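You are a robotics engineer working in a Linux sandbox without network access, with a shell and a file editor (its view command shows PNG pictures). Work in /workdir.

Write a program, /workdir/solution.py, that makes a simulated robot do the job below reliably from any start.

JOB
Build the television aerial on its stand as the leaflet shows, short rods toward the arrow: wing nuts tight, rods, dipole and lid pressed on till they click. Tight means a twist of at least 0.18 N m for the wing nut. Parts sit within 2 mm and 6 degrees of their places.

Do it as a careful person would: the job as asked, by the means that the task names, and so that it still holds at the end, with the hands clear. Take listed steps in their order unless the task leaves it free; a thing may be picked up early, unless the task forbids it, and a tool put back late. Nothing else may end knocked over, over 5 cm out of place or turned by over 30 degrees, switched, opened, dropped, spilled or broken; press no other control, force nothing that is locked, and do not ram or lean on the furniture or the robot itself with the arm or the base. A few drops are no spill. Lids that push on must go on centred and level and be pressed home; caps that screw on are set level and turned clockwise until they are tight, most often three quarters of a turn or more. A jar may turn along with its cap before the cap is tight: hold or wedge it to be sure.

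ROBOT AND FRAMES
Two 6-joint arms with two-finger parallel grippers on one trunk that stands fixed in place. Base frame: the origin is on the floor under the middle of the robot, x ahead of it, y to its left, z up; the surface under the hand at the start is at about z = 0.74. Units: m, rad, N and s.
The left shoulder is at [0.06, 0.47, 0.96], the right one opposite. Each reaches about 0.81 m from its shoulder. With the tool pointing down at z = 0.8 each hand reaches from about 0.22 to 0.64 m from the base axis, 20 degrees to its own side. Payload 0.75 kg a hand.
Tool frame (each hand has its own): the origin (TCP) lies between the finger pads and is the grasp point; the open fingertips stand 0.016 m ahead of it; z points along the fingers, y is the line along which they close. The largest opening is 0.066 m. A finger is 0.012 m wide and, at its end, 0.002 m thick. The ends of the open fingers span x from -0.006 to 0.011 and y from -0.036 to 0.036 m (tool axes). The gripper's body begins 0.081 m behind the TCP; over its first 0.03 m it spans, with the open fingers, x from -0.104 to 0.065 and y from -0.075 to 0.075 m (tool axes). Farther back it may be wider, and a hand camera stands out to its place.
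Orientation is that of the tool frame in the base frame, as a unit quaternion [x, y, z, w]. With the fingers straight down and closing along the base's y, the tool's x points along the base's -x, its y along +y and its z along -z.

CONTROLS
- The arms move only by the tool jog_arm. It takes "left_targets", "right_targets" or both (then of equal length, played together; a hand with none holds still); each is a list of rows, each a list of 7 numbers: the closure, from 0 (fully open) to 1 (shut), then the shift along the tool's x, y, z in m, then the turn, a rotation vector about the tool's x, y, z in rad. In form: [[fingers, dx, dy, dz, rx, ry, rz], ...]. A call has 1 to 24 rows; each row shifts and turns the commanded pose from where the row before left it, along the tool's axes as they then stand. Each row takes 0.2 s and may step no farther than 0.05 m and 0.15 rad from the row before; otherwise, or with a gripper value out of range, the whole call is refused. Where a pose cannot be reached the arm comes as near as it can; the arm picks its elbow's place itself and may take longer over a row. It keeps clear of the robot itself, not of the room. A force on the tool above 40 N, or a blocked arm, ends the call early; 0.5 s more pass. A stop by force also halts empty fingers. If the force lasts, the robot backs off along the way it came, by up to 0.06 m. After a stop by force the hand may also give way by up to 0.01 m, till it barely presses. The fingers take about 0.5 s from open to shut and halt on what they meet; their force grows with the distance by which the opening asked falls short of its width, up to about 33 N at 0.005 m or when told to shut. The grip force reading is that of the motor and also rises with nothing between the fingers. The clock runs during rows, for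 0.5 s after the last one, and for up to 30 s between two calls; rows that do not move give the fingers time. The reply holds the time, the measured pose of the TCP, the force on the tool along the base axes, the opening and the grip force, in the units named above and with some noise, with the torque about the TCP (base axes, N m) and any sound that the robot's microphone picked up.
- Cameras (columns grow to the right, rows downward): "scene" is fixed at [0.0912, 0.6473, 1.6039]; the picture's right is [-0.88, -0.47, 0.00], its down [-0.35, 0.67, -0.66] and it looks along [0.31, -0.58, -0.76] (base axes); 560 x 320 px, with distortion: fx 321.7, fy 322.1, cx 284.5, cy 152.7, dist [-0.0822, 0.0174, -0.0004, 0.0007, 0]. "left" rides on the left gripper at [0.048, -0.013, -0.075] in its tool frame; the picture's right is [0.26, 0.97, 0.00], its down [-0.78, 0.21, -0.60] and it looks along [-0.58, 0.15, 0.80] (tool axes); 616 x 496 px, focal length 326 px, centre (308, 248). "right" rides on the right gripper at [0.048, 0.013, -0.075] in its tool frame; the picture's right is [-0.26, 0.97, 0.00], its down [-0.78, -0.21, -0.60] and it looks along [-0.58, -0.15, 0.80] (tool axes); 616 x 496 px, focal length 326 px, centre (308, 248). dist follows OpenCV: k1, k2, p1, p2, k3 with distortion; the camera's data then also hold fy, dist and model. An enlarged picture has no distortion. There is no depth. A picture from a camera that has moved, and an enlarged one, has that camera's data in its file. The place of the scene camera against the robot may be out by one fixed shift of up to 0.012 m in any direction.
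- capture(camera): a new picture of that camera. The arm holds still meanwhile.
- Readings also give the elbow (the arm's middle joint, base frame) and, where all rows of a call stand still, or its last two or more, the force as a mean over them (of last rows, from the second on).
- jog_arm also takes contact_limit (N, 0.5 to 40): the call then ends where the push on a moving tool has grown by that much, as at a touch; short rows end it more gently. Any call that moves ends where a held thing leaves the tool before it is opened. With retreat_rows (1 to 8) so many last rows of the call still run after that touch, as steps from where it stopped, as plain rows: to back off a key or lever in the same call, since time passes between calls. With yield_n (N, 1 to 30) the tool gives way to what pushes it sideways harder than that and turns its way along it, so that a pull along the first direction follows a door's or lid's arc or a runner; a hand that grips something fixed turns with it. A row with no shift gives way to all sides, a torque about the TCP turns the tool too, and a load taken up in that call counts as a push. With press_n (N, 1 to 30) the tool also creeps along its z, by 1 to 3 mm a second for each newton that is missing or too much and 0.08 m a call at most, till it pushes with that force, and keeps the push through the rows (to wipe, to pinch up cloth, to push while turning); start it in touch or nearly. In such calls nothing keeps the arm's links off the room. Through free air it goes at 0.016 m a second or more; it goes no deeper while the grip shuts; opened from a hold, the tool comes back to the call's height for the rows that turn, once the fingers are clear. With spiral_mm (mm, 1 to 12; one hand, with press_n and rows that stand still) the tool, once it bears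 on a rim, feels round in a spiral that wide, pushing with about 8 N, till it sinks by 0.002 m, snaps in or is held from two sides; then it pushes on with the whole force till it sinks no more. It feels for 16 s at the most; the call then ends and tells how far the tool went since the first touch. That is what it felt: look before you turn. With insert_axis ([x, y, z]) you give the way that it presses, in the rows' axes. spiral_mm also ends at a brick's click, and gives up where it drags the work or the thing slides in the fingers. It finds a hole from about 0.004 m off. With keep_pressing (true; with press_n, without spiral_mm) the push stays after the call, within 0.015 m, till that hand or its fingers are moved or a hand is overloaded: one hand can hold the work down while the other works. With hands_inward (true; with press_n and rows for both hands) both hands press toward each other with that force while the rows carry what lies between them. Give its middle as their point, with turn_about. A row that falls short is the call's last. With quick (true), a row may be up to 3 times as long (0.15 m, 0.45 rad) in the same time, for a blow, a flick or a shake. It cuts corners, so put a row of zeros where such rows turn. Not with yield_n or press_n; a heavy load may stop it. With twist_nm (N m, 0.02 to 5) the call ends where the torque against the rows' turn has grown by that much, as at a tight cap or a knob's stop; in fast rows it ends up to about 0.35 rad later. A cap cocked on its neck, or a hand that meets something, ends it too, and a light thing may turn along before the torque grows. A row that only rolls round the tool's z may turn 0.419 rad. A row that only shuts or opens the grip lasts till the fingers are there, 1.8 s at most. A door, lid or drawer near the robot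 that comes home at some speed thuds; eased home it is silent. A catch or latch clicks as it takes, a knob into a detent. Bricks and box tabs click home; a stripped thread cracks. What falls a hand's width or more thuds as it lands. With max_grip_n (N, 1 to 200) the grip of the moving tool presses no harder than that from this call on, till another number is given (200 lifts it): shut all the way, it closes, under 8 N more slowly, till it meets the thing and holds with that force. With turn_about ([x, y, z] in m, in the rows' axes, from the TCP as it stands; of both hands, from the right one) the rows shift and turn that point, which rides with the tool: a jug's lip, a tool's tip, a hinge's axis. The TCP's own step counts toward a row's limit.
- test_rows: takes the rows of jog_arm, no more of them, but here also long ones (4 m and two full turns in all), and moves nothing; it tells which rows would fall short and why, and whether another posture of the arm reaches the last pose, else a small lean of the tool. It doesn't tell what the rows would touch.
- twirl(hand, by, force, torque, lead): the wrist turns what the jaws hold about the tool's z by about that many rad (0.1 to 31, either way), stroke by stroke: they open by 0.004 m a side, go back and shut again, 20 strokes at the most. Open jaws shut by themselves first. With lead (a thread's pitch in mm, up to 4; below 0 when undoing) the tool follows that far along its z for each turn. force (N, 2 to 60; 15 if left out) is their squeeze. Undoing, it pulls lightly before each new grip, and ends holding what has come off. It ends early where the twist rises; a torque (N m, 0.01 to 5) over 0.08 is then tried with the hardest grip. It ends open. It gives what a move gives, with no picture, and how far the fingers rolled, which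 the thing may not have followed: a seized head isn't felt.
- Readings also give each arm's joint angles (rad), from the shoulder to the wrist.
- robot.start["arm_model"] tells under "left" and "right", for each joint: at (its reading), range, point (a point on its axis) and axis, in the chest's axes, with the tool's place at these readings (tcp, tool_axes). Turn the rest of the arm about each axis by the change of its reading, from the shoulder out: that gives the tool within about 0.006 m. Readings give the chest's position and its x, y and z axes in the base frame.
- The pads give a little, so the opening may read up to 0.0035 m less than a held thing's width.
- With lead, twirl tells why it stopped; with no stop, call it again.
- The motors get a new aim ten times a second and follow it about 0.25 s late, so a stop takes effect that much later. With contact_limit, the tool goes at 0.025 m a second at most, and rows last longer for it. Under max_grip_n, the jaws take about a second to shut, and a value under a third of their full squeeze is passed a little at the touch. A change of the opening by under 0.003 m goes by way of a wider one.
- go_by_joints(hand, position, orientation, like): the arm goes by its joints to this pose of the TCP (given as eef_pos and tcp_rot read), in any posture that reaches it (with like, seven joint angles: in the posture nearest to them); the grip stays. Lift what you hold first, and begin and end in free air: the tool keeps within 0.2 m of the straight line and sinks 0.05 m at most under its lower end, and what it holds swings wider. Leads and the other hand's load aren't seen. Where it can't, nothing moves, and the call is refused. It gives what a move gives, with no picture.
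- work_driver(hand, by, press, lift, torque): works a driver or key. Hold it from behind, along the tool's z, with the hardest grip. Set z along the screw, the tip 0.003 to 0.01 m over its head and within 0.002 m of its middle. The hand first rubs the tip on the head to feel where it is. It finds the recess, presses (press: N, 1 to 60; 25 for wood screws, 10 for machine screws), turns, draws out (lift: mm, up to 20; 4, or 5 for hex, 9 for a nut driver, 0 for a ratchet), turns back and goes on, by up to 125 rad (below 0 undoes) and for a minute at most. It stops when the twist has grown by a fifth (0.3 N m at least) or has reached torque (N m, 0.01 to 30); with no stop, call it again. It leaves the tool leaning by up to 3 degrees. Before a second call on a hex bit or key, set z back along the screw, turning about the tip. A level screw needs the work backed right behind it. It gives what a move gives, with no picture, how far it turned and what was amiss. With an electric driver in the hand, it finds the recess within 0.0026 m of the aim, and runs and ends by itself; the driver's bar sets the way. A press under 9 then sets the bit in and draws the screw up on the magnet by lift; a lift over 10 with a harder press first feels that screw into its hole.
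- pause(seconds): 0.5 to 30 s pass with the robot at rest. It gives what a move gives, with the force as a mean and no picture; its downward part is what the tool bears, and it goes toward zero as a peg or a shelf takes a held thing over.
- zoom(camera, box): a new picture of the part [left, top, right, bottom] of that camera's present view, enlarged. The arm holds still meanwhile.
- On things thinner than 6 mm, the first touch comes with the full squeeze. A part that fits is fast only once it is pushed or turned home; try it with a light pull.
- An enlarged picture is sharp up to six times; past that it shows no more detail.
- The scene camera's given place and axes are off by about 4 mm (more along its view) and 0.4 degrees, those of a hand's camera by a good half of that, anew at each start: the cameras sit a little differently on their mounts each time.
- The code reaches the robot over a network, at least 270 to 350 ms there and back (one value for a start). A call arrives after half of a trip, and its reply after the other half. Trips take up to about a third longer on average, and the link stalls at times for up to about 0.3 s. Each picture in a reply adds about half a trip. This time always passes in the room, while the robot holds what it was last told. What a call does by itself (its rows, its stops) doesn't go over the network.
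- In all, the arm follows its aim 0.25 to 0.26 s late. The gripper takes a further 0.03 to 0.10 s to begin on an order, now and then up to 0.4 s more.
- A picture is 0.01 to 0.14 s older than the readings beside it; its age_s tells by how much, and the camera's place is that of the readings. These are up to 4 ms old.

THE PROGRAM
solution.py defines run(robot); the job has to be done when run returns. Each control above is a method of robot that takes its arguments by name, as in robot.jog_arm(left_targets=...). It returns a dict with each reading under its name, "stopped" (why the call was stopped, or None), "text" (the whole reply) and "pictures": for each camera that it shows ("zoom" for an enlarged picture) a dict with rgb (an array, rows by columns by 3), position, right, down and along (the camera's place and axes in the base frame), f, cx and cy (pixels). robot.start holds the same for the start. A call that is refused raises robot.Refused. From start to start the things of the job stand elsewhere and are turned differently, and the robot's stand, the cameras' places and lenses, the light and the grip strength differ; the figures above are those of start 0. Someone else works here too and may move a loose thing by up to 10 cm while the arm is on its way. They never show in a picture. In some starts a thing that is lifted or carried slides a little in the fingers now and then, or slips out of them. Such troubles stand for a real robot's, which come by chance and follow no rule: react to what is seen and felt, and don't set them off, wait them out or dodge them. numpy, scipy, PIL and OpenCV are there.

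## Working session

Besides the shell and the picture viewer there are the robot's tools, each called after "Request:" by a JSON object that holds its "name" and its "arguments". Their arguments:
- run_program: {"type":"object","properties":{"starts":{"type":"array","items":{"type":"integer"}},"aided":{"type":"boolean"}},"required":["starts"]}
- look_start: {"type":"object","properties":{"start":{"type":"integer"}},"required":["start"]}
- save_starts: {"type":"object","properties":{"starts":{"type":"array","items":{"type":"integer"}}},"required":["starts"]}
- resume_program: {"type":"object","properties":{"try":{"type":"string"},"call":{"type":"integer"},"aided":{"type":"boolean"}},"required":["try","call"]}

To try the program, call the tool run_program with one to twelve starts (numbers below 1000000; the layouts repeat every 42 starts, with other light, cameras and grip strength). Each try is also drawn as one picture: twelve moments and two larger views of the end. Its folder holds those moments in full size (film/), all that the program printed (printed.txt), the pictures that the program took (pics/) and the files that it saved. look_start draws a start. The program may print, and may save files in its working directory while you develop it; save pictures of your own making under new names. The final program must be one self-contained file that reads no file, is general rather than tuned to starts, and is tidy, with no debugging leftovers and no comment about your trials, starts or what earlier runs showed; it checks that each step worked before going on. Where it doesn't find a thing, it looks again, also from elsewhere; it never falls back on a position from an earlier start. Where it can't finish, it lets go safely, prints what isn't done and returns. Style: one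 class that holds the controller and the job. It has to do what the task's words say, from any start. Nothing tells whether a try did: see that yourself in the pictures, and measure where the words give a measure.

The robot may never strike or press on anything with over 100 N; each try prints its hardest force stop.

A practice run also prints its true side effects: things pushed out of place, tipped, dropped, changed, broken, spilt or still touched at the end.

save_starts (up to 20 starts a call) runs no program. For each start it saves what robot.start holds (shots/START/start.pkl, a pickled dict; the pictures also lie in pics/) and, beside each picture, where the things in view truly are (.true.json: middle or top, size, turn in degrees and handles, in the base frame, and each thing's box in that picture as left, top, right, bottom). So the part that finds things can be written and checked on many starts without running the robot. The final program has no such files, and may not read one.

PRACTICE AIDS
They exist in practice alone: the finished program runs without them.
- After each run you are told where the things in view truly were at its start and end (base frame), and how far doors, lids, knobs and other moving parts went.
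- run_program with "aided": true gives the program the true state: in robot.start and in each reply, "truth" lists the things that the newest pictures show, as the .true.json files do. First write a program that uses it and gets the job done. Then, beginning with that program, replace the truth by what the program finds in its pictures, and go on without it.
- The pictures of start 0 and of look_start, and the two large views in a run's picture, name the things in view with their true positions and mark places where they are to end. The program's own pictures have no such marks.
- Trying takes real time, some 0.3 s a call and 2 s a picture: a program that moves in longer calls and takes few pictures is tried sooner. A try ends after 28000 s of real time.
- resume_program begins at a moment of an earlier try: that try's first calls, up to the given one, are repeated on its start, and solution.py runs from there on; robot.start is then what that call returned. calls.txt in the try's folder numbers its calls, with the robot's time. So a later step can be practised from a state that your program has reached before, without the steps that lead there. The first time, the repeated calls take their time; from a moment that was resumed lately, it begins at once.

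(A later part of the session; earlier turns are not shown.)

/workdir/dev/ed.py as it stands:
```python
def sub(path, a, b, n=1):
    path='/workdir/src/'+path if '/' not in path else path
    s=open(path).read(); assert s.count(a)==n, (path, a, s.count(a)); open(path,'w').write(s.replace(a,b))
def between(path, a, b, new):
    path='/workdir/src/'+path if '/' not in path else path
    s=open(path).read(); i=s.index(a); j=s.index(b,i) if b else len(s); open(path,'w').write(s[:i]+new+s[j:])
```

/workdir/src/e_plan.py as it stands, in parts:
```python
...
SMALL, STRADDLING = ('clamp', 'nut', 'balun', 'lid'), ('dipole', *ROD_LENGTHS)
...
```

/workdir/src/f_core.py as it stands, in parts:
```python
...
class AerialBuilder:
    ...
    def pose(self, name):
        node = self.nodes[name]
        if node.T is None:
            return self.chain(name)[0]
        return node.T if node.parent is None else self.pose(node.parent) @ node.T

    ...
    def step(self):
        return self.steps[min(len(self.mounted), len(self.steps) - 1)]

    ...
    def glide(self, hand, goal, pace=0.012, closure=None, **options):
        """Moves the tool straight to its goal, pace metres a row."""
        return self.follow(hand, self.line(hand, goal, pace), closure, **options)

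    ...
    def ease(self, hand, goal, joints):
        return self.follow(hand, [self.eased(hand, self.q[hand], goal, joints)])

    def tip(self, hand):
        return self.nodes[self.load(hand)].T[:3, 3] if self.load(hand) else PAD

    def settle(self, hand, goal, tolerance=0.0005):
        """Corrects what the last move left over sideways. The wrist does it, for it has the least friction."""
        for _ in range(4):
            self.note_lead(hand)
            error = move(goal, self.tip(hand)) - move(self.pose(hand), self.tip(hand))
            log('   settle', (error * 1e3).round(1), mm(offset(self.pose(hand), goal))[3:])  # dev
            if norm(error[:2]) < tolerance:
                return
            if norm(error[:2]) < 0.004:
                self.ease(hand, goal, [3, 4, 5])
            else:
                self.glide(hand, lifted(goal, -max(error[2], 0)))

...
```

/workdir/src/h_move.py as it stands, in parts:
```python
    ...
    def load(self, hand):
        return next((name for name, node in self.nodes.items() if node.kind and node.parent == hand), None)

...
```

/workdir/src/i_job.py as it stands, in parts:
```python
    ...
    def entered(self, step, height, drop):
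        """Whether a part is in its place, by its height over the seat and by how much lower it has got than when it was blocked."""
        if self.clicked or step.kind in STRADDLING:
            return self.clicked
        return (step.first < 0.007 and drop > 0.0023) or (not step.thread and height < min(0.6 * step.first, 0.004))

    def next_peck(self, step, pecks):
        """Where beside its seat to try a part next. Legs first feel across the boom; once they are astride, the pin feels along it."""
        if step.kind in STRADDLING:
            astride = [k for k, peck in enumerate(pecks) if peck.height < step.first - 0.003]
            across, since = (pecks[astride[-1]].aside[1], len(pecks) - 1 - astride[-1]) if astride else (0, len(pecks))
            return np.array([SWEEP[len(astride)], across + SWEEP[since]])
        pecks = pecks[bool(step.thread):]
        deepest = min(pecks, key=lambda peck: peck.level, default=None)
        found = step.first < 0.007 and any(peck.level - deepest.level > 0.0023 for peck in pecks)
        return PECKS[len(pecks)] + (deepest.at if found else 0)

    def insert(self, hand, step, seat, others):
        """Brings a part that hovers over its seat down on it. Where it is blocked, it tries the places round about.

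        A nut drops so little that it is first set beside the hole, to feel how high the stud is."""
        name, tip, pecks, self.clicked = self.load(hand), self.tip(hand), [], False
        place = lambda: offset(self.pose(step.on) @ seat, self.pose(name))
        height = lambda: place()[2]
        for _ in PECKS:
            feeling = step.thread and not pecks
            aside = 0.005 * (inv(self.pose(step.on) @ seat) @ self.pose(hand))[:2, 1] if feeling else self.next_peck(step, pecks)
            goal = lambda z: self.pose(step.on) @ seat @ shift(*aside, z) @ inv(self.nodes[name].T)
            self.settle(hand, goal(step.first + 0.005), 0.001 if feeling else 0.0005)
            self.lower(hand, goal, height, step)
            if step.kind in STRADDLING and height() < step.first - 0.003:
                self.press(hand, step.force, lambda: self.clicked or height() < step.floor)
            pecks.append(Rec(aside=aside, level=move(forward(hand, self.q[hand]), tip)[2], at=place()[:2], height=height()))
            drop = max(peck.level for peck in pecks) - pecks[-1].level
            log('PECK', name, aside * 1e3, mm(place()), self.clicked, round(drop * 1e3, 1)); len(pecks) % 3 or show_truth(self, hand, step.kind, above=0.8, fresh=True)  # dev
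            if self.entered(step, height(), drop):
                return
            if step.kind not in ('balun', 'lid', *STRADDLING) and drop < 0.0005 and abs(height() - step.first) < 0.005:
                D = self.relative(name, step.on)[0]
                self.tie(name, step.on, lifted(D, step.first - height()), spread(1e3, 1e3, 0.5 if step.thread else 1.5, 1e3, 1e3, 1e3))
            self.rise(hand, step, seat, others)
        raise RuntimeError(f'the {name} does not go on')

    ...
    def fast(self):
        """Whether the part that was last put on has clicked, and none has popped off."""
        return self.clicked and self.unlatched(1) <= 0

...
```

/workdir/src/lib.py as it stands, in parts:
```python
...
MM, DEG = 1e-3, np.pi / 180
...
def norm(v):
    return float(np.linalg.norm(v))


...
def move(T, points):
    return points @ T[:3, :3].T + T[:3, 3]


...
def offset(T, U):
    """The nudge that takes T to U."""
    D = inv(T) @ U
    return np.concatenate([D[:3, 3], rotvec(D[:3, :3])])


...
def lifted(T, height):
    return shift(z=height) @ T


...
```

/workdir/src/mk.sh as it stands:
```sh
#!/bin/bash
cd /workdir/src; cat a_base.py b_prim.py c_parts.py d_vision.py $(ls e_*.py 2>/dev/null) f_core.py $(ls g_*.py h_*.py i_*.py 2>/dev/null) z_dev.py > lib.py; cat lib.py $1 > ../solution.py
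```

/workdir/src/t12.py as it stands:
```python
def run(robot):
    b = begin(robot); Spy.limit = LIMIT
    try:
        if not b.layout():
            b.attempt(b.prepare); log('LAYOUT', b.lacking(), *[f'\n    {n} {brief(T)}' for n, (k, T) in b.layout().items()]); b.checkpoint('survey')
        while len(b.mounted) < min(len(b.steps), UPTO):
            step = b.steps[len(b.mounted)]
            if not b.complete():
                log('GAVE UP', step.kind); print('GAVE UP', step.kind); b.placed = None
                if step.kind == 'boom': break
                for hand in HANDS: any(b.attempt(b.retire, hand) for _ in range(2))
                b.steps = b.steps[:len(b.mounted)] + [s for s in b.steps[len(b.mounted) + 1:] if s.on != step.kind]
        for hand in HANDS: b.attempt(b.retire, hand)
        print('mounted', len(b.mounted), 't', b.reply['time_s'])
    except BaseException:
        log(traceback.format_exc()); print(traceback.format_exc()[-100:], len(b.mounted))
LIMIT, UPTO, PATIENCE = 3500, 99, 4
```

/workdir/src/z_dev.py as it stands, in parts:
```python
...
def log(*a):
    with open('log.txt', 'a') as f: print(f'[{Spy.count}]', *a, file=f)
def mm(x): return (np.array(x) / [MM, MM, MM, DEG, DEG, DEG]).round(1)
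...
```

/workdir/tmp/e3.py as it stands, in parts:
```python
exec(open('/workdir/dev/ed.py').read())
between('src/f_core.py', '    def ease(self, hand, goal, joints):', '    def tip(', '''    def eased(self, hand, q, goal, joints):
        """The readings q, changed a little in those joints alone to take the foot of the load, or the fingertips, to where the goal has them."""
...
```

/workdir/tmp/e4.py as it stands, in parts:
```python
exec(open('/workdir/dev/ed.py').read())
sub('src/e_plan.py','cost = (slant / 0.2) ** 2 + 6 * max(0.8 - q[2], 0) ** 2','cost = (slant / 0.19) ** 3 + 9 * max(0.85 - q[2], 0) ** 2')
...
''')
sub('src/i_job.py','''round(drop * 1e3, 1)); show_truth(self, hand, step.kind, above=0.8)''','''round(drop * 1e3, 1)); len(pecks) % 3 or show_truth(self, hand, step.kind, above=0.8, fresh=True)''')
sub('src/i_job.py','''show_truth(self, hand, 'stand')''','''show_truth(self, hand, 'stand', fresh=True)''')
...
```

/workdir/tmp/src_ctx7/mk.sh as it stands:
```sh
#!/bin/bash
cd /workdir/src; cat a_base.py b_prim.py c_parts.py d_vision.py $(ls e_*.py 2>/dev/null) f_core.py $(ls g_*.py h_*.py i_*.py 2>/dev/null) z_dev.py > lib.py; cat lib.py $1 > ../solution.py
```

```bash
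cd /workdir; cat src/e_plan.py
```

```text
# ---------------------------------------------------------------- room for the hand
BODY = assemble(box(-16, 26, -77, 77, -96, -70) + box(24, 68, -26, 26, -92, -66) + box(-35, 32, -30, 30, -215, -60)
                + box(-114, -33, -24, 24, -143, -98))
ROBOT = np.array([(x, y, 0.835) for x in (0.08, 0.13, 0.175) for y in np.arange(-0.7, 0.7, 0.01)]
                 + [(0.06 + 0.07 * np.cos(a), y + 0.07 * np.sin(a), z) for y in (-0.47, 0.47)
                    for a in np.arange(-2, 2.1, 0.25) for z in np.arange(0.85, 1.0, 0.015)])
EASEL = np.array([(0.2 + 0.35 * z, y, z) for y in np.arange(-0.25, 0.25, 0.012) for z in np.arange(0, 0.24, 0.015)])
WALL = np.array([(x, -0.785, z) for x in np.arange(-0.3, 0.45, 0.02) for z in np.arange(0, 0.5, 0.02)])
PARKED = np.array([-0.1, -0.15, 1.55, 0, 1.65, 0])


def surface_points(shape):
    """Points along the edges and across the faces of a shape's solids."""
    points = []
    for solid in shape.solids:
        on = np.abs(solid.corners @ solid.planes[:, :3].T - solid.planes[:, 3]) < 1e-6
        for (a, faces_a), (b, faces_b) in itertools.combinations(zip(solid.corners, on), 2):
            if (faces_a & faces_b).any():
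                points.append(np.linspace(a, b, int(norm(a - b) / 0.004) + 2))
    points = np.vstack(points)
    return points[np.unique(np.round(points / 0.002), axis=0, return_index=True)[1]]


CLOUDS = {kind: surface_points(shape) for kind, shape in SHAPES.items()}


def boxed(points, low, high):
    """Those of the points that lie in a box."""
    x, y, z = points.T
    return points.compress((x > low[0]) & (x < high[0]) & (y > low[1]) & (y < high[1]) & (z > low[2]) & (z < high[2]), 0)


def around(points, middle, reach):
    return boxed(points, middle - reach, middle + reach)


def distance(shape, points, far=0.03):
    """About how far the nearest of the points is from a shape, in its frame; far at the most."""
    points = boxed(points, shape.corners.min(0) - far, shape.corners.max(0) + far)
    return float((shape.planes[..., :3] @ points.T - shape.planes[..., 3:]).max(1).min(initial=far))


def lowest(shape, T):
    return float((shape.corners @ T[2, :3]).min() + T[2, 3])


def fingertips_low(T, width):
    return min(lowest(FINGERS[s], T @ shift(y=s * width / 2)) for s in (-1, 1))


def hand_room(T, width, points):
    """The room that the hand has to spare among the points; the body needs more of it than the fingers."""
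    p = move(inv(T), points)
    body = min(distance(BODY, p), lowest(BODY, T) - MAT)
    p[:, 1] = np.abs(p[:, 1]) - width / 2
    return min(distance(FINGERS[1], p) - 0.001, (body - 0.005) / 2)


def arm_room(hand, q, points):
    wrist, elbow = links(hand, q)[0][[4, 2], :3, 3]
    p = points.compress(points[:, 2] > min(wrist[2], elbow[2]) - 0.07, 0) - elbow
    along = wrist - elbow
    aside = p - np.outer(np.clip(p @ along / (along @ along), 0, 1), along)
    return float(np.linalg.norm(aside, axis=1).min(initial=1)) - 0.04


def lean(T):
    """How far the fingers are from pointing down."""
    return np.pi - tilt(T)


def strain(q, T):
    """How poor a posture is for fine work: a stretched arm, a leaning hand, joints near their ends."""
    if q is None or q[2] < 0.56 or lean(T) > 72 * DEG:
        return np.inf
    ends = np.maximum(0.3 - np.minimum(q - LOWEST, HIGHEST - q), 0)
    return (max(1.1 - q[2], 0) / 0.3) ** 2 + (lean(T) / (35 * DEG)) ** 2 + 10 * float(ends @ ends) + 80 * ends[5] ** 2 + 0.1 * q[3] ** 2


# ---------------------------------------------------------------- how the parts can be held, and where they go
def grips(point, width, yaw=0, fits=True, cost=0.0, pitches=range(-48, 49, 8), rolls=(0,), depth=5.0, spare=5.0):
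    """Ways to pinch a point of a part (mm and degrees), the fingertips at most depth below it.

    With those that fit it can be mounted, even if the fingertips are some spare mm deeper."""
    found = []
    for flip, pitch, roll in itertools.product((0, 180), pitches, rolls):
        R = tool_axes((yaw + flip) * DEG, pitch * DEG, roll * DEG)
        G = frame(R, np.array(point) * MM - R @ PAD)
        too_deep = (point[2] - depth) * MM - fingertips_low(G, width * MM) if fits else 0
        found.append(Rec(G=lifted(G, max(too_deep, 0)), width=width * MM, fits=fits, cost=cost, spare=spare * MM))
    return found


def pinches(point, width, axis):
    """Ways from all round to pinch a point of a part along one of its axes, for a part that has fallen over."""
    pitches = [pitch for pitch in range(-180, 180, 15) if abs(pitch) > 48 or axis == 'z']
    return grips(point, width, 90 * (axis == 'x'), False, 0.5, pitches, (90 * (axis == 'z'),))


def taps(top):
    """Ways to set the shut fingertips on the middle of a part that is so many mm high."""
    found = []
    for yaw, pitch in itertools.product(range(0, 360, 30), range(-45, 46, 15)):
        R = tool_axes(yaw * DEG, pitch * DEG, 0)
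        corners = np.vstack([FINGERS[s].corners for s in (-1, 1)]) @ R.T
        found.append(frame(R, top * MM * UP - corners[corners[:, 2] < corners[:, 2].min() + 0.001].mean(0)))
    return found


ALL_ROUND = range(-180, 180, 15)
TAPS = {'lid': taps(26), **dict.fromkeys(ROD_LENGTHS, taps(24))}
ROD_GRIPS = grips((0, 0, 18.5), 14, 90, depth=7, spare=2.5) + [grip for s in (-1, 1) for grip in (
    grips((0, 24 * s, 16), 9.7, 90, cost=2.5, pitches=range(-32, 33, 16), rolls=(-15, 0, 15), depth=8)
    + grips((0, 24 * s, 16), 9.7, 90, False, 0.5, pitches=(-24, 0, 24), rolls=[r for r in ALL_ROUND if abs(r) > 15])
    + grips((0, 52 * s, 16), 9.7, 90, False, 2.5, pitches=range(-48, 49, 24), rolls=(-30, 0, 30, -90, 90, 180)))]
GRIPS = {
    'stand': grips((-10.1, 0, 82.8), 26.6, fits=False),
    'boom': grips((8, 0, 8.5), 15, depth=6) + pinches((8, 0, 7.5), 15, 'z'),
    'clamp': grips((0, 0, 7.5), 22.2) + pinches((0, 0, 6), 12, 'z') + [
        grip for s in (-1, 1) for grip in grips((23 * s, 0, 7.5), 22.2, fits=False, cost=0.7)
        + grips((31 * s, 0, 7.5), 22.2, fits=False, cost=1.7) + pinches((23 * s, 0, 6), 22.2, 'y')],
    'nut': grips((0, 0, 5), 14.5, depth=3.8) + grips((0, 0, 12), 31.5, 90, False, 0.5, ALL_ROUND) + pinches((0, 0, 4.5), 14.5, 'y')
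        + [grip for y in (-7, 7) for grip in grips((0, y, 4.5), 9, 0, False, 3.0, ALL_ROUND, (90,))],
    'bracket': grips((-4.5, 0, 21), 14.8) + grips((19.5, 0, 53), 14.8, cost=0.7) + [
        grip for x, top in STEPS[1:] for grip in pinches((x, 0, top - 6), 14.8, 'y') + pinches((x + 3, 0, top - 6), 12, 'z')]
        + grips((43.4, 0, 87), 24, 90, False, 0.5, ALL_ROUND),
    'dipole': grips((0, 0, 20), 44.6, 90, depth=3.5) + grips((0, 0, 20), 54, cost=0.5, depth=3.7)
        + pinches((0, 0, 18.4), 44.6, 'x') + pinches((0, 0, 18.4), 54, 'y') + pinches((14, 9.5, 14), 28, 'z') + pinches((-14, 9.5, 14), 28, 'z')
        + [grip for y in (-60, 60) for grip in grips((0, y, 17), 38.6, 90, False, 2.0, ALL_ROUND)],
    'balun': grips((0, 0, 15), 16, 90, depth=6) + grips((0, 0, 15), 21.2, depth=6)
        + pinches((0, 0, 11), 16, 'x') + pinches((0, 0, 11), 21.2, 'y') + pinches((0, 0, 0.6), 28, 'x') + pinches((0, 0, 0.6), 38, 'y'),
    'lid': grips((0, 0, 14), 44, 90, depth=7) + grips((0, 0, 14), 54, cost=0.5, depth=7)
        + pinches((0, 0, 12), 44, 'x') + pinches((0, 0, 12), 54, 'y'),
    **dict.fromkeys(ROD_LENGTHS, ROD_GRIPS)}
MIDDLES = {'stand': (0, 0, 10), 'boom': (13, 0, 7.5), 'clamp': (0, 0, 7.5), 'nut': (0, 0, 7), 'bracket': (8, 0, 34), 'dipole': (0, 0, 18), 'balun': (0, 0, 7),
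           'lid': (0, 0, 15), **dict.fromkeys(ROD_LENGTHS, (0, 0, 15))}
SMALL, STRADDLING = ('clamp', 'nut', 'balun', 'lid'), ('dipole', *ROD_LENGTHS)
STROKE, CLEAR, DRIVE, CLENCH, HUB, WINGS = np.pi + 0.65, 0.042, 0.0185, 0.0135, 14.5 * MM, 0.018
TUMBLES = [(np.array([np.eye(3)] + [turn(size * axis) for axis in spokes(UP, 16)[:16]]),
            np.array([turn(size * axis) for axis in np.vstack([np.eye(3), -np.eye(3)])])) for size in (0.05, 0.01, 0.002)]


def resting(kind, R):
    """The pose into which a part falls when it is let go on a level surface (z = 0), turned by R."""
    corners = SHAPES[kind].corners - np.array(MIDDLES[kind]) * MM
    for tips, rolls in TUMBLES:
        for _ in range(200):
            ways = np.vstack([tips @ R, R @ rolls])
            best = np.argmax((ways[:, 2] @ corners.T).min(1) - 1e-7 * (np.arange(len(ways)) > 0))
            R = ways[best]
            if not best:
                break
    return grounded(kind, R)


def grounded(kind, R):
    return lifted(frame(R), -lowest(SHAPES[kind], frame(R)))


def righting(kind, G, width):
    """The ways to set a part that is held so down on z = 0, first those in which it falls least and ends most nearly upright."""
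    upright, middle = grounded(kind, np.eye(3)), np.append(np.array(MIDDLES[kind]) * MM, 1)
    options = [Rec(held=upright, lands=upright, cost=lean(G))] if lean(G) < 48.5 * DEG else []
    for bearing, drop in itertools.product(() if options else np.arange(8) * np.pi / 4, (0, 0.012)):
        turns = {slant: ry(slant) @ rz(bearing) @ DOWN @ G[:3, :3].T for slant in np.arange(10, 71, 5) * DEG}
        for slant in sorted(turns, key=lambda slant: -turns[slant][2, 2]):
            held = lifted(grounded(kind, turns[slant]), drop)
            if lowest(BODY, held @ G) > 0.007 and fingertips_low(held @ G, width + 0.008) > 0.001 and (held - upright)[2] @ middle < 0.04:
                lands = max((resting(kind, ry(error) @ turns[slant]) for error in (-6 * DEG, 3 * DEG)), key=tilt)
                cost = 8 * tilt(lands) + 2 * tilt(inv(lands) @ held) + (held - lands)[2] @ middle / 0.006 + slant
                options.append(Rec(held=held, lands=lands, cost=cost))
                break
    return sorted(options, key=lambda option: option.cost)


def leaflet_step(kind, on, x, z, first, turns=2, thread=0.0):
    """A part's seat (mm) on another, how far above it they first meet, in how many ways it can be turned there,
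    and how far it is screwed down from there. The held part goes no lower than floor, and is pressed with force at most."""
    seats = [frame(rz(2 * np.pi * k / turns), (x * MM, 0, z * MM)) for k in range(turns)]
    floor, force = (-2, 11) if kind in ROD_LENGTHS else (3.5 if kind == 'lid' else -5, 24)
    return Rec(kind=kind, on=on, seats=seats, first=first * MM, thread=thread * MM, floor=floor * MM, force=force, clicks=kind in ('lid', *STRADDLING))


LEAFLET = [leaflet_step(*entry) for entry in (
    ('boom', 'stand', -10.1, 85.8, 26.2, 1), ('clamp', 'boom', 0, 6, 11.2),
    ('nut', 'boom', -25, 23.6, 2.6, 18, 5.6), ('nut', 'boom', 25, 23.6, 2.6, 18, 5.6),
    ('bracket', 'boom', -220.5, 5.5, 13, 1), ('nut', 'boom', -265, 25.4, 2.6, 18, 6.9),
    ('dipole', 'boom', -125, 5.2, 9.8), ('balun', 'dipole', 0, 23, 5), ('lid', 'dipole', 0, 22, 6),
    *[('reflector', 'bracket', x, top - 9.1, 9.1) for x, top in STEPS],
    *[(kind, 'boom', x, 5.9, 9.1) for kind, places in (('red', (-68, 70)), ('yellow', (125, 180)), ('green', (235, 290))) for x in places])]


def effort(hand, T):
    return strain(inverse(hand, T, 0.04), T)


def posture_cost(hand, T, width, points, rise=0.008):
    """How hard it is to work with the tool at T, to come to it along the fingers and to rise from it."""
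    cost = effort(hand, T)
    if cost == np.inf or inverse(hand, lifted(T, rise), 0.02) is None or inverse(hand, backed(T, 0.05), 0.02) is None:
        return np.inf
    near = around(points, backed(T, 0.06)[:3, 3], 0.17)
    room = np.inf
    for U in (T, backed(T, 0.02), backed(T, 0.045), lifted(T, rise)):
        room = min(room, hand_room(U, width, near))
        if room < 0:
            return np.inf
    if arm_room(hand, inverse(hand, T), points) < 0.005:
        return np.inf
    return cost + 2 * max(1 - room / 0.003, 0)


def skews(kind, grip, bold=False):
    """By how much (degrees) the jaws may be twisted and tipped against a grip. Small parts turn into line, and a nut's hub is round."""
    if bold:
        return list(itertools.product((0, 12, -12, 24, -24, 36, -36, 48, -48), (0, 8, -8, 16, -16, 24, -24)))[1:]
    if kind == 'nut':
        return [(twist, 0) for twist in (0, 14, -14, 28, -28, 42, -42)[:7 if grip.fits else 3]]
    return [(0, 0), (10, 0), (-10, 0)][:3 if kind in SMALL else 1]


def pick_option(hand, grip, kind, T, points, bold=False):
    """The best way to take a part that lies at T with this grip.

    A nut that lies on its side is taken with level jaws, and by its wings with the fingertips on the ground."""
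    rolled_over = kind == 'nut' and abs(T[2, 1]) > 0.7
    plain, best = T @ frame(rz(-math.atan(T[2, 0] / T[2, 1]) if rolled_over else 0)) @ grip.G, None
    if lean(plain) > 53 * DEG or norm(plain[:2, 3] - SHOULDER[hand][:2]) > 0.76 or (rolled_over and abs(plain[2, 1]) > 0.5):
        return None
    floor, own, pad = max(lowest(SHAPES[kind], T), TABLE), move(T, CLOUDS[kind]), move(plain, PAD)
    groping = rolled_over and grip.width > 0.03
    for twist, tip in skews(kind, grip, bold):
        cost = grip.cost + abs(twist) / (35 if kind == 'nut' and grip.fits else 12) + abs(tip) / 6
        tool = turned(turned(plain, tip * DEG * np.cross(plain[:3, 1], UP), pad), twist * DEG * UP, pad) if twist or tip else plain
        if cost + effort(hand, tool) >= (best.cost if best else np.inf):
            continue
        p = move(inv(tool), own)
        between = np.abs(p[(np.abs(p[:, 0] - PAD[0]) < 0.007) & (np.abs(p[:, 2] - 0.008) < 0.008), 1])
        width = max(grip.width, 2 * between.max(initial=0)) if twist or tip else grip.width
        for gap, more in ((0.007, 0), (0.011, 0.2), (0.004, 0.8)):
            opening = min(width + 2 * gap, OPENING)
            higher = max(floor + 0.0012 - fingertips_low(tool, opening), -0.005 if groping else 0)
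            if higher < (0.004 if tip else 0.003):
                total = cost + more + posture_cost(hand, lifted(tool, higher), opening, np.vstack([points, own]))
                if total < (best.cost if best else np.inf):
                    best = Rec(cost=total, hand=hand, grip=grip, G=inv(T) @ lifted(tool, higher), opening=opening,
                               skew=(twist, tip), groping=groping, stage=None)
                    break
    return best


def transfer_picks(kind, T, points, bold=False):
    """All the ways to take a part that lies at T; the bold ones meet a small part at a slant."""
    if kind in SMALL or not bold:
        for grip in sorted(GRIPS[kind], key=lambda grip: lean(T @ grip.G)):
            yield from filter(None, (pick_option(hand, grip, kind, T, points, bold) for hand in HANDS))


def pressing_way(kind, T, points):
    """The best way to press home a part that sits at T: with the shut fingertips, or in the grip where it has no free top."""
    if kind in TAPS:
        ways = [Rec(cost=posture_cost(hand, T @ G, 0, points), hand=hand, G=G, opening=0) for hand in HANDS for G in TAPS[kind]]
    else:
        ways = [pick_option(hand, grip, kind, T, points) for hand in HANDS for grip in GRIPS[kind] if grip.fits]
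    return min((way for way in ways if way and way.cost < np.inf), key=lambda way: way.cost, default=None)


def easiest_pick(kind, T, points):
    """The cost of the easiest way to take a part, or of the first that is easy enough."""
    least = np.inf
    for option in itertools.chain(transfer_picks(kind, T, points), transfer_picks(kind, T, points, True)):
        least = min(least, option.cost)
        if least < 2:
            break
    return least


def seat_option(hand, G, width, step, fixture, points):
    """The cost and the seat that suit a part held so best."""
    ranked = sorted((effort(hand, fixture @ seat @ G), k) for k, seat in enumerate(step.seats) if lean(G) < 53 * DEG)
    costs = [(posture_cost(hand, fixture @ step.seats[k] @ G, width + 0.007, points, step.first + 0.008), k)
             for cost, k in ranked[:4] if cost < np.inf]
    cost, k = min(costs, default=(np.inf, 0))
    return cost, step.seats[k]


def direct_way(kind, T, points, seatings):
    """The best pick of a part at T after which it can be mounted at once."""
    best = None
    for seating in seatings:
        if best and seating.cost + seating.grip.cost >= best.cost:
            break
        option = pick_option(seating.hand, seating.grip, kind, T, points)
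        if option and (best is None or option.cost + seating.cost < best.cost):
            best = option
            best.cost += seating.cost
    return best


def rolled(T, angle):
    """The tool's pose when the middle of the fingers is on the axis of T and they are rolled about it."""
    return T @ frame(rz(angle)) @ shift(x=-PAD[0])


def turning_way(hand, seat, points):
    """The best posture for spinning a nut down to its seat by rolling the wrist. The arm is stretched before the hand leans far."""
    near, best, (x, y, _) = around(points, seat, 0.25), None, SHOULDER[hand] - seat
    rolls = np.arange(-11, 12) * STROKE / 15
    for slant, bearing in [(0, 0)] + list(itertools.product((5, 10, 12, 14, 16, 18, 20, 25, 30), range(0, 360, 30))):
        slant, R = slant * DEG, rz(math.atan2(y, x) + bearing * DEG) @ ry(slant * DEG) @ DOWN
        for higher in (0, 0.003):
            tips = max(0.002 + 0.023 * math.sin(slant), 0.007) + higher
            q = inverse(hand, frame(R, seat + WINGS * UP - (0.0157 - (WINGS - tips) / math.cos(slant)) * R[:, 2]), -0.2)
            if q is None or not within_range(q * [1, 1, 1, 1, 1, 0], 0.07):
                continue
            T = forward(hand, q * [1, 1, 1, 1, 1, 0])
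            cost = (slant / 0.19) ** 3 + 9 * max(0.85 - q[2], 0) ** 2 + higher / 0.01
            if cost >= (best.cost if best else np.inf) or arm_room(hand, q, points) < 0.005:
                continue
            rooms = np.array([hand_room(rolled(T, roll), CLEAR, near) for roll in rolls])
            for k in range(len(rolls) - 15):
                total, middle = cost + 3 * max(1 - rooms[k:k + 16].min() / 0.003, 0) ** 2, (rolls[k] + rolls[k + 15]) / 2
                if total + 0.1 * abs(middle) < (best.cost if best else np.inf):
                    best = Rec(cost=total + 0.1 * abs(middle), hand=hand, T=T @ frame(rz(middle)), room=rooms[k:k + 16].min())
    return best
```

```bash
cd /workdir; cat > tmp/e1.py <<'EOF'
exec(open('/workdir/dev/ed.py').read())
sub('src/e_plan.py', """    and how far it is screwed down from there. The held part goes no lower than floor, and is pressed with force at most.\"\"\"""",
"""    and how far it is screwed down from there. The held part goes no lower than floor, and is pressed with force at most.
    A shallow one is in when it has got lower by drop than where it was blocked.\"\"\"""")
sub('src/e_plan.py', """    return Rec(kind=kind, on=on, seats=seats, first=first * MM, thread=thread * MM, floor=floor * MM, force=force, clicks=kind in ('lid', *STRADDLING))""",
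"""    drop = {'nut': 1.95, 'balun': 3.75, 'lid': 2.3}.get(kind, np.inf)
    return Rec(kind=kind, on=on, seats=seats, first=first * MM, thread=thread * MM, floor=floor * MM, drop=drop * MM, force=force,
               clicks=kind in ('lid', *STRADDLING))""")
sub('src/i_job.py', """        if self.clicked or step.kind in STRADDLING:
            return self.clicked
        return (step.first < 0.007 and drop > 0.0023) or (not step.thread and height < min(0.6 * step.first, 0.004))""",
"""        if step.kind in STRADDLING or (step.clicks and self.fast()):
            return self.clicked
        return drop > step.drop or (not step.thread and height < min(0.6 * step.first, 0.004))""")
sub('src/i_job.py', """        found = step.first < 0.007 and any(peck.level - deepest.level > 0.0023 for peck in pecks)""",
"""        found = any(peck.level - deepest.level > step.drop for peck in pecks)""")
sub('src/f_core.py', """            error = move(goal, self.tip(hand)) - move(self.pose(hand), self.tip(hand))
            log('   settle', (error * 1e3).round(1), mm(offset(self.pose(hand), goal))[3:])  # dev
            if norm(error[:2]) < tolerance:
                return
            if norm(error[:2]) < 0.004:
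                self.ease(hand, goal, [3, 4, 5])
            else:
                self.glide(hand, lifted(goal, -max(error[2], 0)))""",
"""            error = move(goal, self.tip(hand)) - move(self.pose(hand), self.tip(hand))
            log('   settle', (error * 1e3).round(1), mm(offset(self.pose(hand), goal))[3:])  # dev
            if norm(error[:2]) > 0.004 or norm(offset(self.pose(hand), goal)[3:]) > 5 * DEG:
                self.glide(hand, lifted(goal, -max(error[2], 0)))
            elif norm(error[:2]) > tolerance:
                self.ease(hand, goal, [3, 4, 5])
            else:
                return""")
EOF
python3 tmp/e1.py; ./src/mk.sh t12.py; python3 dev/lint.py; cat src/g_plan.py; cat src/z_dev.py
```

```text
unused globals ['from_truth', 'json', 'sys']
double []
unknown attrs {'checkpoint', 'dump_views', 'trace_fit'} clash set() unused {'__init__', 'build', 'end'}

    # ---- planning
    def layout(self):
        """Each part's kind and pose."""
        return {name: (node.kind, self.pose(name)) for name, node in self.nodes.items() if node.kind}

    def loose(self, kind):
        """The parts of a kind whose place is known and that are yet to be mounted."""
        return [name for name, node in self.nodes.items() if node.kind == kind and name not in self.mounted]

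    def obstacles(self, layout, without=None):
        """Points on the robot, the wall and the parts of a layout, without one of them and what is mounted on that."""
        wall = move(self.pose('mat'), WALL) + [0, 1.5 * self.doubt('mat')[1], 0]
        gone = [name for name, node in self.nodes.items() if without and without in (name, node.parent)]
        return np.vstack([ROBOT, wall] + [move(T, CLOUDS[kind]) for name, (kind, T) in layout.items() if name not in gone])

    def foresee(self, index, name):
        """The obstacles as they will be when a step's turn has come for a part, and the pose of what it goes on."""
        layout, used = self.layout(), {name, *self.mounted}
        del layout[name]
        for k in range(len(self.mounted), index):
            step = self.steps[k]
            other = step.kind if step.kind in SINGLE else k
            if other != name:
                layout[other] = (step.kind, layout[step.on][1] @ step.seats[0])
        return self.obstacles(layout), layout[self.steps[index].on][1]

    def seatings(self, step, fixture, points):
        """The hands and grips with which a step can be done, the best first."""
        options = [Rec(hand=hand, grip=grip, cost=1.5 * seat_option(hand, grip.G, grip.width, step, fixture, points)[0])
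                   for hand in HANDS for grip in GRIPS[step.kind] if grip.fits]
        return sorted([o for o in options if o.cost < np.inf], key=lambda o: o.cost + o.grip.cost)

    def free_spots(self, points, depth):
        """Places on the mat within depth of its middle line, each with its distance to the nearest thing that stands or hangs there."""
        spots = move(self.pose('mat'), np.array([(x, y, 0) for x in np.arange(-depth, depth + 0.01, 0.025) for y in np.arange(-0.4, 0.41, 0.025)]))
        clear = cKDTree(points[:, :2]).query(spots[:, :2])[0]
        return spots[clear > 0.022], clear[clear > 0.022]

    def on_mat(self, kind, T):
        """Whether a part at T has its foot on the mat and keeps off the leaflet behind it."""
        corners = move(inv(self.pose('mat')) @ T, SHAPES[kind].corners)
        foot = corners[corners[:, 2] < corners[:, 2].min() + 0.002]
        return (np.abs(foot[:, :2]) < MAT_SIZE / 2 - 0.015).all() and np.abs(corners[:, 0]).max() < MAT_SIZE[0] / 2 + 0.01

    def staging(self, kind, hand, G, width, now, then, seatings):
        """Where and how to set a held part down, the more upright the better."""
        stages = (self.stage_for(kind, hand, G, width, way, now, then, seatings) for way in righting(kind, G, width)[:3])
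        return next(filter(None, stages), None)

    def stage_for(self, kind, hand, G, width, setting, now, then, seatings):
        """Where to set a held part down so that it is easy to take up again, if possible straight for its step.

        now and then are the obstacles at the two times."""
        held, lands = setting.held, setting.lands
        spots, clear = self.free_spots(np.vstack([now, then]), 0.1 if tilt(inv(held) @ lands) > 0.05 else 0.15)
        stretch = {h: (np.maximum(np.linalg.norm(spots[:, :2] - SHOULDER[h][:2], axis=1) - 0.5, 0) / 0.06) ** 2 for h in HANDS}
        handy = [grip for grip in sorted(GRIPS[kind], key=lambda grip: lean(lands @ grip.G)) if lean(lands @ grip.G) < 53 * DEG]
        righters = [Rec(hand=h, grip=grip, cost=2.0) for grip in handy if lean(grip.G) < 48.5 * DEG for h in HANDS]
        anyhow = [Rec(hand=hand, grip=grip, cost=5.0 if tilt(lands) < 0.1 else 15.0) for grip in handy[:16]]
        for takers in filter(None, ((seatings if tilt(lands) < 0.1 else righters)[:12], anyhow)):
            rank = stretch[hand] + np.min([stretch[s.hand] for s in takers[:6]], 0) + np.maximum(0.06 - clear, 0) / 0.02
            found = []
            for k in np.argsort(rank)[:70]:
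                near = [around(p, spots[k], 0.32) for p in (now, then)]
                stages = [frame(rz(a), spots[k]) for a in heading(self.pose('mat')) + np.arange(12) * 30 * DEG]
                stages = [S for S in stages if self.on_mat(kind, S @ lands)]
                rough = [effort(hand, S @ held @ G) + min(s.cost + effort(s.hand, S @ lands @ s.grip.G) for s in takers) for S in stages]
                for cost, S in sorted(zip(rough, stages), key=lambda item: item[0])[:5]:
                    room = min(distance(SHAPES[kind], move(inv(S @ lands), p)) for p in near) if cost < np.inf else 0
                    cost = posture_cost(hand, S @ held @ G, width + 0.008, near[0]) if room > 0.012 else np.inf
                    way = direct_way(kind, S @ lands, near[1], takers) if cost < np.inf else None
                    if way:
                        found.append(Rec(cost=setting.cost + cost + way.cost + (0.03 - room) / 0.01 + 0.3 * rank[k], T=S @ held, lands=S @ lands))
                        break
                if len(found) == 4:
                    break
            if found:
                return min(found, key=lambda o: o.cost)
        return None

    def staged_way(self, kind, T, now, then, seatings):
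        """The best pick of a part at T for setting it down at a better place."""
        picks, found = list(transfer_picks(kind, T, now)), []
        picks = picks or list(transfer_picks(kind, T, now, bold=True))
        righted = lambda option: min((way.cost for way in righting(kind, option.G, option.grip.width)), default=np.inf)
        for option in sorted(sorted(picks, key=lambda o: o.cost)[:40], key=lambda o: o.cost + righted(o))[:6]:
            stage = self.staging(kind, option.hand, option.G, option.grip.width, now, then, seatings)
            if stage:
                found.append(Rec(**{**vars(option), 'cost': option.cost + stage.cost + 3, 'stage': stage}))
            if len(found) == 2:
                break
        return min(found, key=lambda o: o.cost, default=None)

    def best_way(self, step):
        """The part to take next for a step, and how: straight to its seat, or to a better place first."""
        layout, names = self.layout(), self.loose(step.kind)
        seat = (layout[step.on][1] @ step.seats[0])[:3, 3]
        names = [name for name in names if norm(layout[name][1][:3, 3] - seat) < 0.02] or names
        points = {name: self.obstacles(layout, name) for name in names}
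        seatings = self.seatings(step, layout[step.on][1], points[names[0]] if len(names) == 1 else self.obstacles(layout))
        ways = {name: direct_way(step.kind, layout[name][1], points[name], seatings) for name in names}
        for name in sorted(names, key=lambda n: tilt(layout[n][1])):
            if min(way.cost if way else np.inf for way in ways.values()) > seatings[0].cost + 7 + 3 * self.transfers:
                staged = self.staged_way(step.kind, layout[name][1], points[name], points[name], seatings)
                ways[name] = min(filter(None, (ways[name], staged)), key=lambda way: way.cost, default=None)
        return min(((name, way) for name, way in ways.items() if way), key=lambda item: item[1].cost, default=(names[0], None))

    def clearing(self, name, taken):
        """How to move a part aside now, if it is hard to reach once the part that is to be taken has been mounted,
        and will be harder than now by then or by its own turn."""
        step, layout = self.step(), self.layout()
        kind, T = layout[name]
        after = {**layout, taken: (step.kind, layout[step.on][1] @ step.seats[0])}
        if all(s.kind != kind for s in self.steps[len(self.mounted):]):  # dev
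            return None  # dev
        if distance(SHAPES[step.kind], move(inv(after[taken][1]) @ T, CLOUDS[kind]), 0.2) >= 0.2:
            return None
        later = easiest_pick(kind, T, self.obstacles(after, name))
        if later < 3:
            return None
        index = max(k for k, s in enumerate(self.steps) if s.kind == kind)
        now, (then, fixture) = self.obstacles(layout, name), self.foresee(index, name)
        if easiest_pick(kind, T, now) > min(max(later, easiest_pick(kind, T, then)) - 1, 20):
            return None
        return self.staged_way(kind, T, now, then, self.seatings(self.steps[index], fixture, then))

    def room_to_make(self):
        """How far to slide the stand along its length: not at all, unless its post bars the way to a part or a stud is far from both arms."""
        layout, T = self.layout(), self.pose('stand')
        near, points = self.neighbours(T[:3, 3], 0.15, ['stand']), self.obstacles(layout, 'stand')

        def hardship(by):
            studs = move(T @ shift(by) @ LEAFLET[0].seats[0], np.array([step.seats[0][:3, 3] for step in LEAFLET[2:4]]))
            far = max(min(norm((stud - SHOULDER[hand])[:2]) for hand in HANDS) for stud in studs)
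            picks = [easiest_pick(*layout[name], self.obstacles({'stand': ('stand', T @ shift(by))})) for name in near]
            return max(far - 0.63, 0) / 0.002 + sum(np.clip(pick - 8, 0, 24) for pick in picks) + 5 * bool(by)

        free = [by for by in SLIDES if distance(SHAPES['stand'], move(inv(T @ shift(by)), points)) > 0.002]
        return min([0] + free, key=hardship) if hardship(0) > 5 else 0

# ================= development only
import pickle, os, json, time, sys, traceback
np.set_printoptions(precision=2, suppress=True, linewidth=200)
KINDS = {'aerial stand': 'stand', 'aerial boom': 'boom', 'boom clamp': 'clamp', 'reflector bracket': 'bracket', 'balun board': 'balun', 'wing nut': 'nut',
         'folded dipole': 'dipole', 'dipole lid': 'lid', 'reflector rod': 'reflector', 'long director rod': 'red', 'medium director rod': 'yellow', 'short director rod': 'green'}
def log(*a):
    with open('log.txt', 'a') as f: print(f'[{Spy.count}]', *a, file=f)
def mm(x): return (np.array(x) / [MM, MM, MM, DEG, DEG, DEG]).round(1)
def brief(T): return f'{(T[:3,3]*1e3).round(1)} yaw {heading(T)/DEG:.1f} up {(T[:3,2]/DEG).round(1)[:2]}'
class Spy:
    count = 0; limit = 1e9
    def __init__(s, robot): s.r = robot; s.start = robot.start; s.Refused = robot.Refused
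    def __getattr__(s, name):
        f = getattr(s.r, name)
        def g(**k):
            r = f(**k); Spy.count += 1
            if r.get('time_s', 0) > Spy.limit: raise SystemExit('time limit')
            extra = [l for l in r['text'].split('\n') if not l.startswith(('time_s', 'left_', 'right_', 'chest', 'truth', 'left joints', 'right joints', 'stops so far'))] if name not in ('capture', 'zoom') else [l for l in r['text'].split('\n') if 'heard' in l]
            if r.get('stopped') or extra: log('   reply', name, r.get('stopped'), [e for e in extra if e])
            with open('trace.txt', 'a') as t: print(Spy.count, name, {a: (len(v) if 'targets' in a else v) for a, v in k.items() if a not in ('like', 'position', 'orientation')}, r.get('time_s'), *[r.get(h + x) for h in HANDS if h in str(k) for x in ('_eef_pos', '_joint angles', '_force', '_ft_torque', '_gripper_width')], file=t)
            if 'truth' in r: Spy.truth = r['truth']
            return r
        return g
def overlay(view, items):
    im = ((view.rgb[..., ::-1] / 255.) ** 0.7 * 255).astype(np.uint8).copy() if not hasattr(view, 'im') else view.im
    for shape, C, bl, col in items:
        s = samples(view, shape, C, bl, 500)
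        if len(s.p):
            for x, y in np.rint(image_edges(view, C, s)[0]).astype(int): im[y, x] = col
    view.im = im
    return im
def trace_fit(self, view, name, found, good, wide, shape):
    if not hasattr(view, 'n'):
        view.n = Spy.count; os.makedirs('fit', exist_ok=True)
    if good or not name.startswith('nut'):
        C = found.C if found else inv(self.pose(view.camera)) @ self.pose(name.strip('+'))
        cv2.imwrite(f'fit/{view.n:04d}.jpg', overlay(view, [(shape, C, self.blockers(view, self.mounted if '+' in name else [name]), ((255, 0, 255) if wide else (255, 255, 0) if '+' in name else (0, 255, 255)) if good else (0, 0, 255))]), [1, 93])
    log('  wide' if wide else '  fit', name, 'none' if not found else f'{"ok" if good else "BAD"} score {found.score:.2f} odd {found.odd:.1f} share {found.share:.2f} away {mm(found.away)}')
AerialBuilder.trace_fit = trace_fit
def checkpoint(self, tag):
    os.makedirs('state', exist_ok=True)
    d = {k: v for k, v in vars(self).items() if k != 'robot'}; d['_start'] = self.robot.start; d['_count'] = Spy.count
    pickle.dump(d, open(f'state/{Spy.count:04d}_{tag}.pkl', 'wb')); log('CHECKPOINT', tag, 't', self.reply['time_s'], 'cpu', round(time.process_time()), 'wall', time.strftime('%H:%M:%S'))
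AerialBuilder.checkpoint = checkpoint
def revive(robot, path):
    d = pickle.load(open(path, 'rb')); b = AerialBuilder.__new__(AerialBuilder)
    spy = Spy(robot); spy.start = d.pop('_start'); Spy.count = d.pop('_count'); vars(b).update(d); b.robot = spy
    return b
def begin(robot):
    if robot.start.get('time_s', 1) > 0 or 'left_eef_pos' not in robot.start:
        paths = open('/workdir/src/resume.txt').read().strip().split('\n')
        gap = lambda p: abs(pickle.load(open(p, 'rb'))['reply']['time_s'] - robot.start.get('time_s', 0))
        return revive(robot, min(paths, key=gap))
    return AerialBuilder(Spy(robot))
def true_pose(t):
    kind = KINDS[t['name']]; c = SHAPES[kind].corners; mid = (c.min(0) + c.max(0)) / 2
    if kind == 'balun': mid[2] = 0.01
    return kind, frame(rz(t['yaw'] * DEG), t['centre']) @ shift(*-mid)
def from_truth(self, things):
    n = {}
    for t in things:
        kind, T = true_pose(t); n[kind] = n.get(kind, 0) + 1
        self.add(f'{kind} {n[kind]}' if kind in ('nut', *ROD_LENGTHS) else kind, None, T, spread(1, 1, 0.5, 0.2, 0.2, 0.6), kind=kind)
def show_truth(self, hand, *kinds, above=0., fresh=False):
    if 'truth' not in self.robot.start: return
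    r = self.robot.capture(camera='scene') if fresh else {'truth': Spy.truth}
    for t in ([] if 'truth' not in r else r['truth']['things'] if isinstance(r['truth'], dict) else r['truth']):
        if KINDS.get(t['name']) in kinds and t['centre'][2] > above: log('   TRUTH', {k: v for k, v in t.items() if k not in ('box', 'size')})

def state(b, hand, tag=''):
    r = b.reply
    log(tag, 'F', r[hand + '_force'], 'M', r[hand + '_ft_torque'], 'w', r[hand + '_gripper_width'], r[hand + '_gripper_force'], 'lag', ((b.q[hand] - b.aim[hand]) * 1e3).round(0), 'tool', (b.pose(hand)[:3, 3] * 1e3).round(1))

def dump_views(self, views):
    pickle.dump(dict(shots=[dict(rgb=v.rgb, f=v.f, c=v.c, hand=v.hand, q=v.q, width=v.width, close=v.close, truth=[]) for v in views], start=self.robot.start), open('survey.pkl', 'wb'))
AerialBuilder.dump_views = dump_views
```

```bash
cd /workdir; cat > tmp/e1.py <<'EOF'
exec(open('/workdir/dev/ed.py').read())
sub('src/i_job.py', """        name, tip, pecks, self.clicked = self.load(hand), self.tip(hand), [], False
""", """        name, tip, pecks = self.load(hand), self.tip(hand), []
""")
sub('src/i_job.py', """            feeling = step.thread and not pecks
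""", """            feeling, self.clicked = step.thread and not pecks, False
""")
EOF
python3 tmp/e1.py; ./src/mk.sh t12.py; python3 dev/lint.py; python3 -c "import solution"; cat src/h_move.py
```

```text
unused globals ['from_truth', 'json', 'sys']
double []
unknown attrs {'trace_fit', 'checkpoint', 'dump_views'} clash set() unused {'end', '__init__', 'build'}

    # ---- travelling
    def tool_at(self, hand, q):
        """Where the tool truly is when the joints read q."""
        arm = shift(*-SHOULDER[hand]) @ forward(hand, q + self.joint_errors(hand, q)[0])
        return self.nodes[hand + ' base'].T @ arm @ self.nodes[hand + ' wrist'].T @ self.nodes[hand].T

    def load(self, hand):
        return next((name for name, node in self.nodes.items() if node.kind and node.parent == hand), None)

    def surroundings(self, hand):
        """Points on all that a travelling hand has to keep clear of."""
        other = links(OTHER[hand], self.q[OTHER[hand]])[0][[2, 4, 5], :3, 3]
        arm = (np.linspace(other[:-1], other[1:], 12).reshape(-1, 1, 3) + 0.07 * np.vstack([np.eye(3), -np.eye(3)])).reshape(-1, 3)
        return np.vstack([self.obstacles(self.layout(), self.load(hand)), move(self.pose('mat'), EASEL), arm])

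    def clearance(self, hand, q, points):
        """The room around the hand, the forearm and the load, which needs more the longer it is, at the joint readings q; 0.03 at the most."""
        T, load, width = self.tool_at(hand, q), self.load(hand), max(self.width(hand), OPENING * (1 - self.closure[hand]))
        bodies = [(BODY, T, 1)] + [(FINGERS[s], T @ shift(y=s * width / 2), 1) for s in (-1, 1)]
        if load:
            bodies.append((SHAPES[self.nodes[load].kind], T @ self.nodes[load].T, 0.9 + self.span(hand) / 0.25))
        rooms = [arm_room(hand, q, points), 0.03]
        for shape, U, need in bodies:
            corners, far = move(U, shape.corners), 0.03 * need
            near = boxed(points, corners.min(0) - far, corners.max(0) + far)
            rooms += [distance(shape, move(inv(U), near), far) / need, (corners[:, 2].min() - TABLE) / need]
        return min(rooms)

    def span(self, hand):
        """How far the load stands out."""
        return np.abs(SHAPES[self.nodes[self.load(hand)].kind].corners).max() if self.load(hand) else 0

    def above(self, hand, T, height):
        """Joint readings for the pose T raised to a height, and drawn in toward the shoulder as far as need be."""
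        inward = unit(np.append(SHOULDER[hand][:2] - T[:2, 3], 0))
        for k in range(9):
            q = self.joints_for(hand, shift(*(0.02 * k * inward + max(height - T[2, 3], 0) * UP)) @ T, 0.02)
            if q is not None and q[2] > 0.6:
                return q
        return None

    def lay_path(self, hand, stops, points, least):
        """The path through some joint readings and the room that it has to spare; None if that is no more than least."""
        path, gone, last, spare = [], [0.0], stops[0], 0.0
        for stop in stops[1:]:
            turns = np.abs(stop - last)
            sweep = turns @ [0.5, 0.55, 0.4, 0.1, 0.2, 0.03] + self.span(hand) * (turns[0] + turns[3:].sum())
            count = int(np.ceil(max(sweep / 0.045, turns[3:].sum() / 0.22 + turns[:3].sum() / 0.15) - 0.05))
            shares = np.linspace(0, 1, count + 1)[0 if path and count else 1:]
            path += [last + (stop - last) * share for share in shares]
            gone += [gone[-1] + sweep * share for share in shares]
            last = stop if count else last
        ends = [self.clearance(hand, q, points) - 0.002 for q in (stops[0], stops[-1])]
        for q, s in zip(path, gone[1:]):
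            need = min(0.025, ends[0] + 0.12 * s, ends[1] + 0.12 * (gone[-1] - s))
            spare = min(spare, (self.clearance(hand, q, points) - need) / (0.6 * abs(need) + 0.003))
            if spare <= least:
                return None
        return Rec(spare=spare, path=path or stops[-1:], stops=stops)

    def best_route(self, hand, routes, points):
        """The first of some routes that has room to spare, or else the best."""
        best = Rec(spare=-np.inf, stops=[])
        for tried, stops in enumerate(routes):
            best = self.lay_path(hand, [q for q in stops if q is not None], points, best.spare) or best
            best.tried = tried  # dev
            if best.spare >= (0 if tried < 25 else -0.5):
                break
        return best

    def way_up(self, hand, q, height, points):
        """The two stops by which the hand best gets from the readings q up to a height, if it has to go sideways first."""
        asides = [shift(*aside) @ self.tool_at(hand, q) for aside in SIDESTEPS]
        routes = ([q, self.joints_for(hand, T), self.above(hand, T, height)] for T in asides)
        return self.best_route(hand, (stops for stops in routes if all(stop is not None for stop in stops)), points).stops[1:]

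    def routes(self, hand, end, points):
        """Ways through the joints' space from the present readings to end, the shortest first."""
        start, S, E = self.q[hand], self.pose(hand), self.tool_at(hand, end)
        yield [start, end]
        for height in (0.85, 0.9, 0.95, 1.0, 1.06):
            for out, back in ((0, 0), (0.05, 0), (0, 0.05), (0.05, 0.05)):
                first, last = backed(S, out), backed(E, back)
                yield [start, self.joints_for(hand, first), self.above(hand, first, height),
                       self.above(hand, last, height), self.joints_for(hand, last), end]
            near = [self.above(hand, frame(T[:3, :3], SHOULDER[hand] + (T[:3, 3] - SHOULDER[hand]) * [0.8, 0.8, 1]), height) for T in (S, E)]
            yield [start, self.above(hand, S, height), *near, self.above(hand, E, height), end]
        for height in (0.92, 0.98, 1.04):
            yield [start, *self.way_up(hand, start, height, points), *self.way_up(hand, end, height, points)[::-1], end]

    def travel(self, hand, end, width=None):
        """Takes the hand through free air to the joint readings end, by a route with room to spare."""
        if end is None:
            raise RuntimeError('the place is out of reach')
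        if width is not None:
            self.closure[hand] = 1 - width / OPENING
        points = self.surroundings(hand)
        best = self.best_route(hand, self.routes(hand, end, points), points)
        log('travel', hand, len(best.path), 'spare', round(best.spare, 1), best.tried)  # dev
        if best.spare < -1:
            self.end = hand, end; self.checkpoint('stuck')  # dev
            raise RuntimeError('no free way for the hand')
        if not self.follow(hand, best.path, quick=True):
            raise RuntimeError('the hand was stopped on its way')
        self.note_lead(hand)

    def park(self, hand):
        q = PARKED
        if norm(self.q[hand] - q) > 0.2:
            self.travel(hand, q)

    def lookout(self, hand, point, reach, avoid=()):
        """Joint readings and their cost for a view of a point from about that far above, unlike the views to avoid."""
        options, points = [], self.surroundings(hand)
        for slant, bearing, spin in itertools.product((0, 0.25, 0.5, 0.75), np.arange(8) * np.pi / 4, np.arange(12) * np.pi / 6):
            R = rz(bearing) @ ry(slant) @ rz(spin) @ DOWN
            if slant or not bearing:
                q = inverse(hand, frame(R @ rx(-0.2), point - reach * R[:, 2]) @ inv(self.lens[hand]), 0.1)
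                if q is not None and q[2] > 0.7:
                    alike = sum(max(0, 1 - norm(R[:, 2] - d) / 0.5) for d in avoid)
                    options.append((4 * slant ** 2 + 0.15 * norm(q - self.q[hand]) + 0.15 * abs(q[3]) + 3 * alike, q, R[:, 2]))
        for cost, q, direction in sorted(options, key=lambda o: o[0])[:30]:
            if self.clearance(hand, q, points) > 0.025:
                return Rec(cost=cost, hand=hand, q=q, direction=direction)
        return None
```

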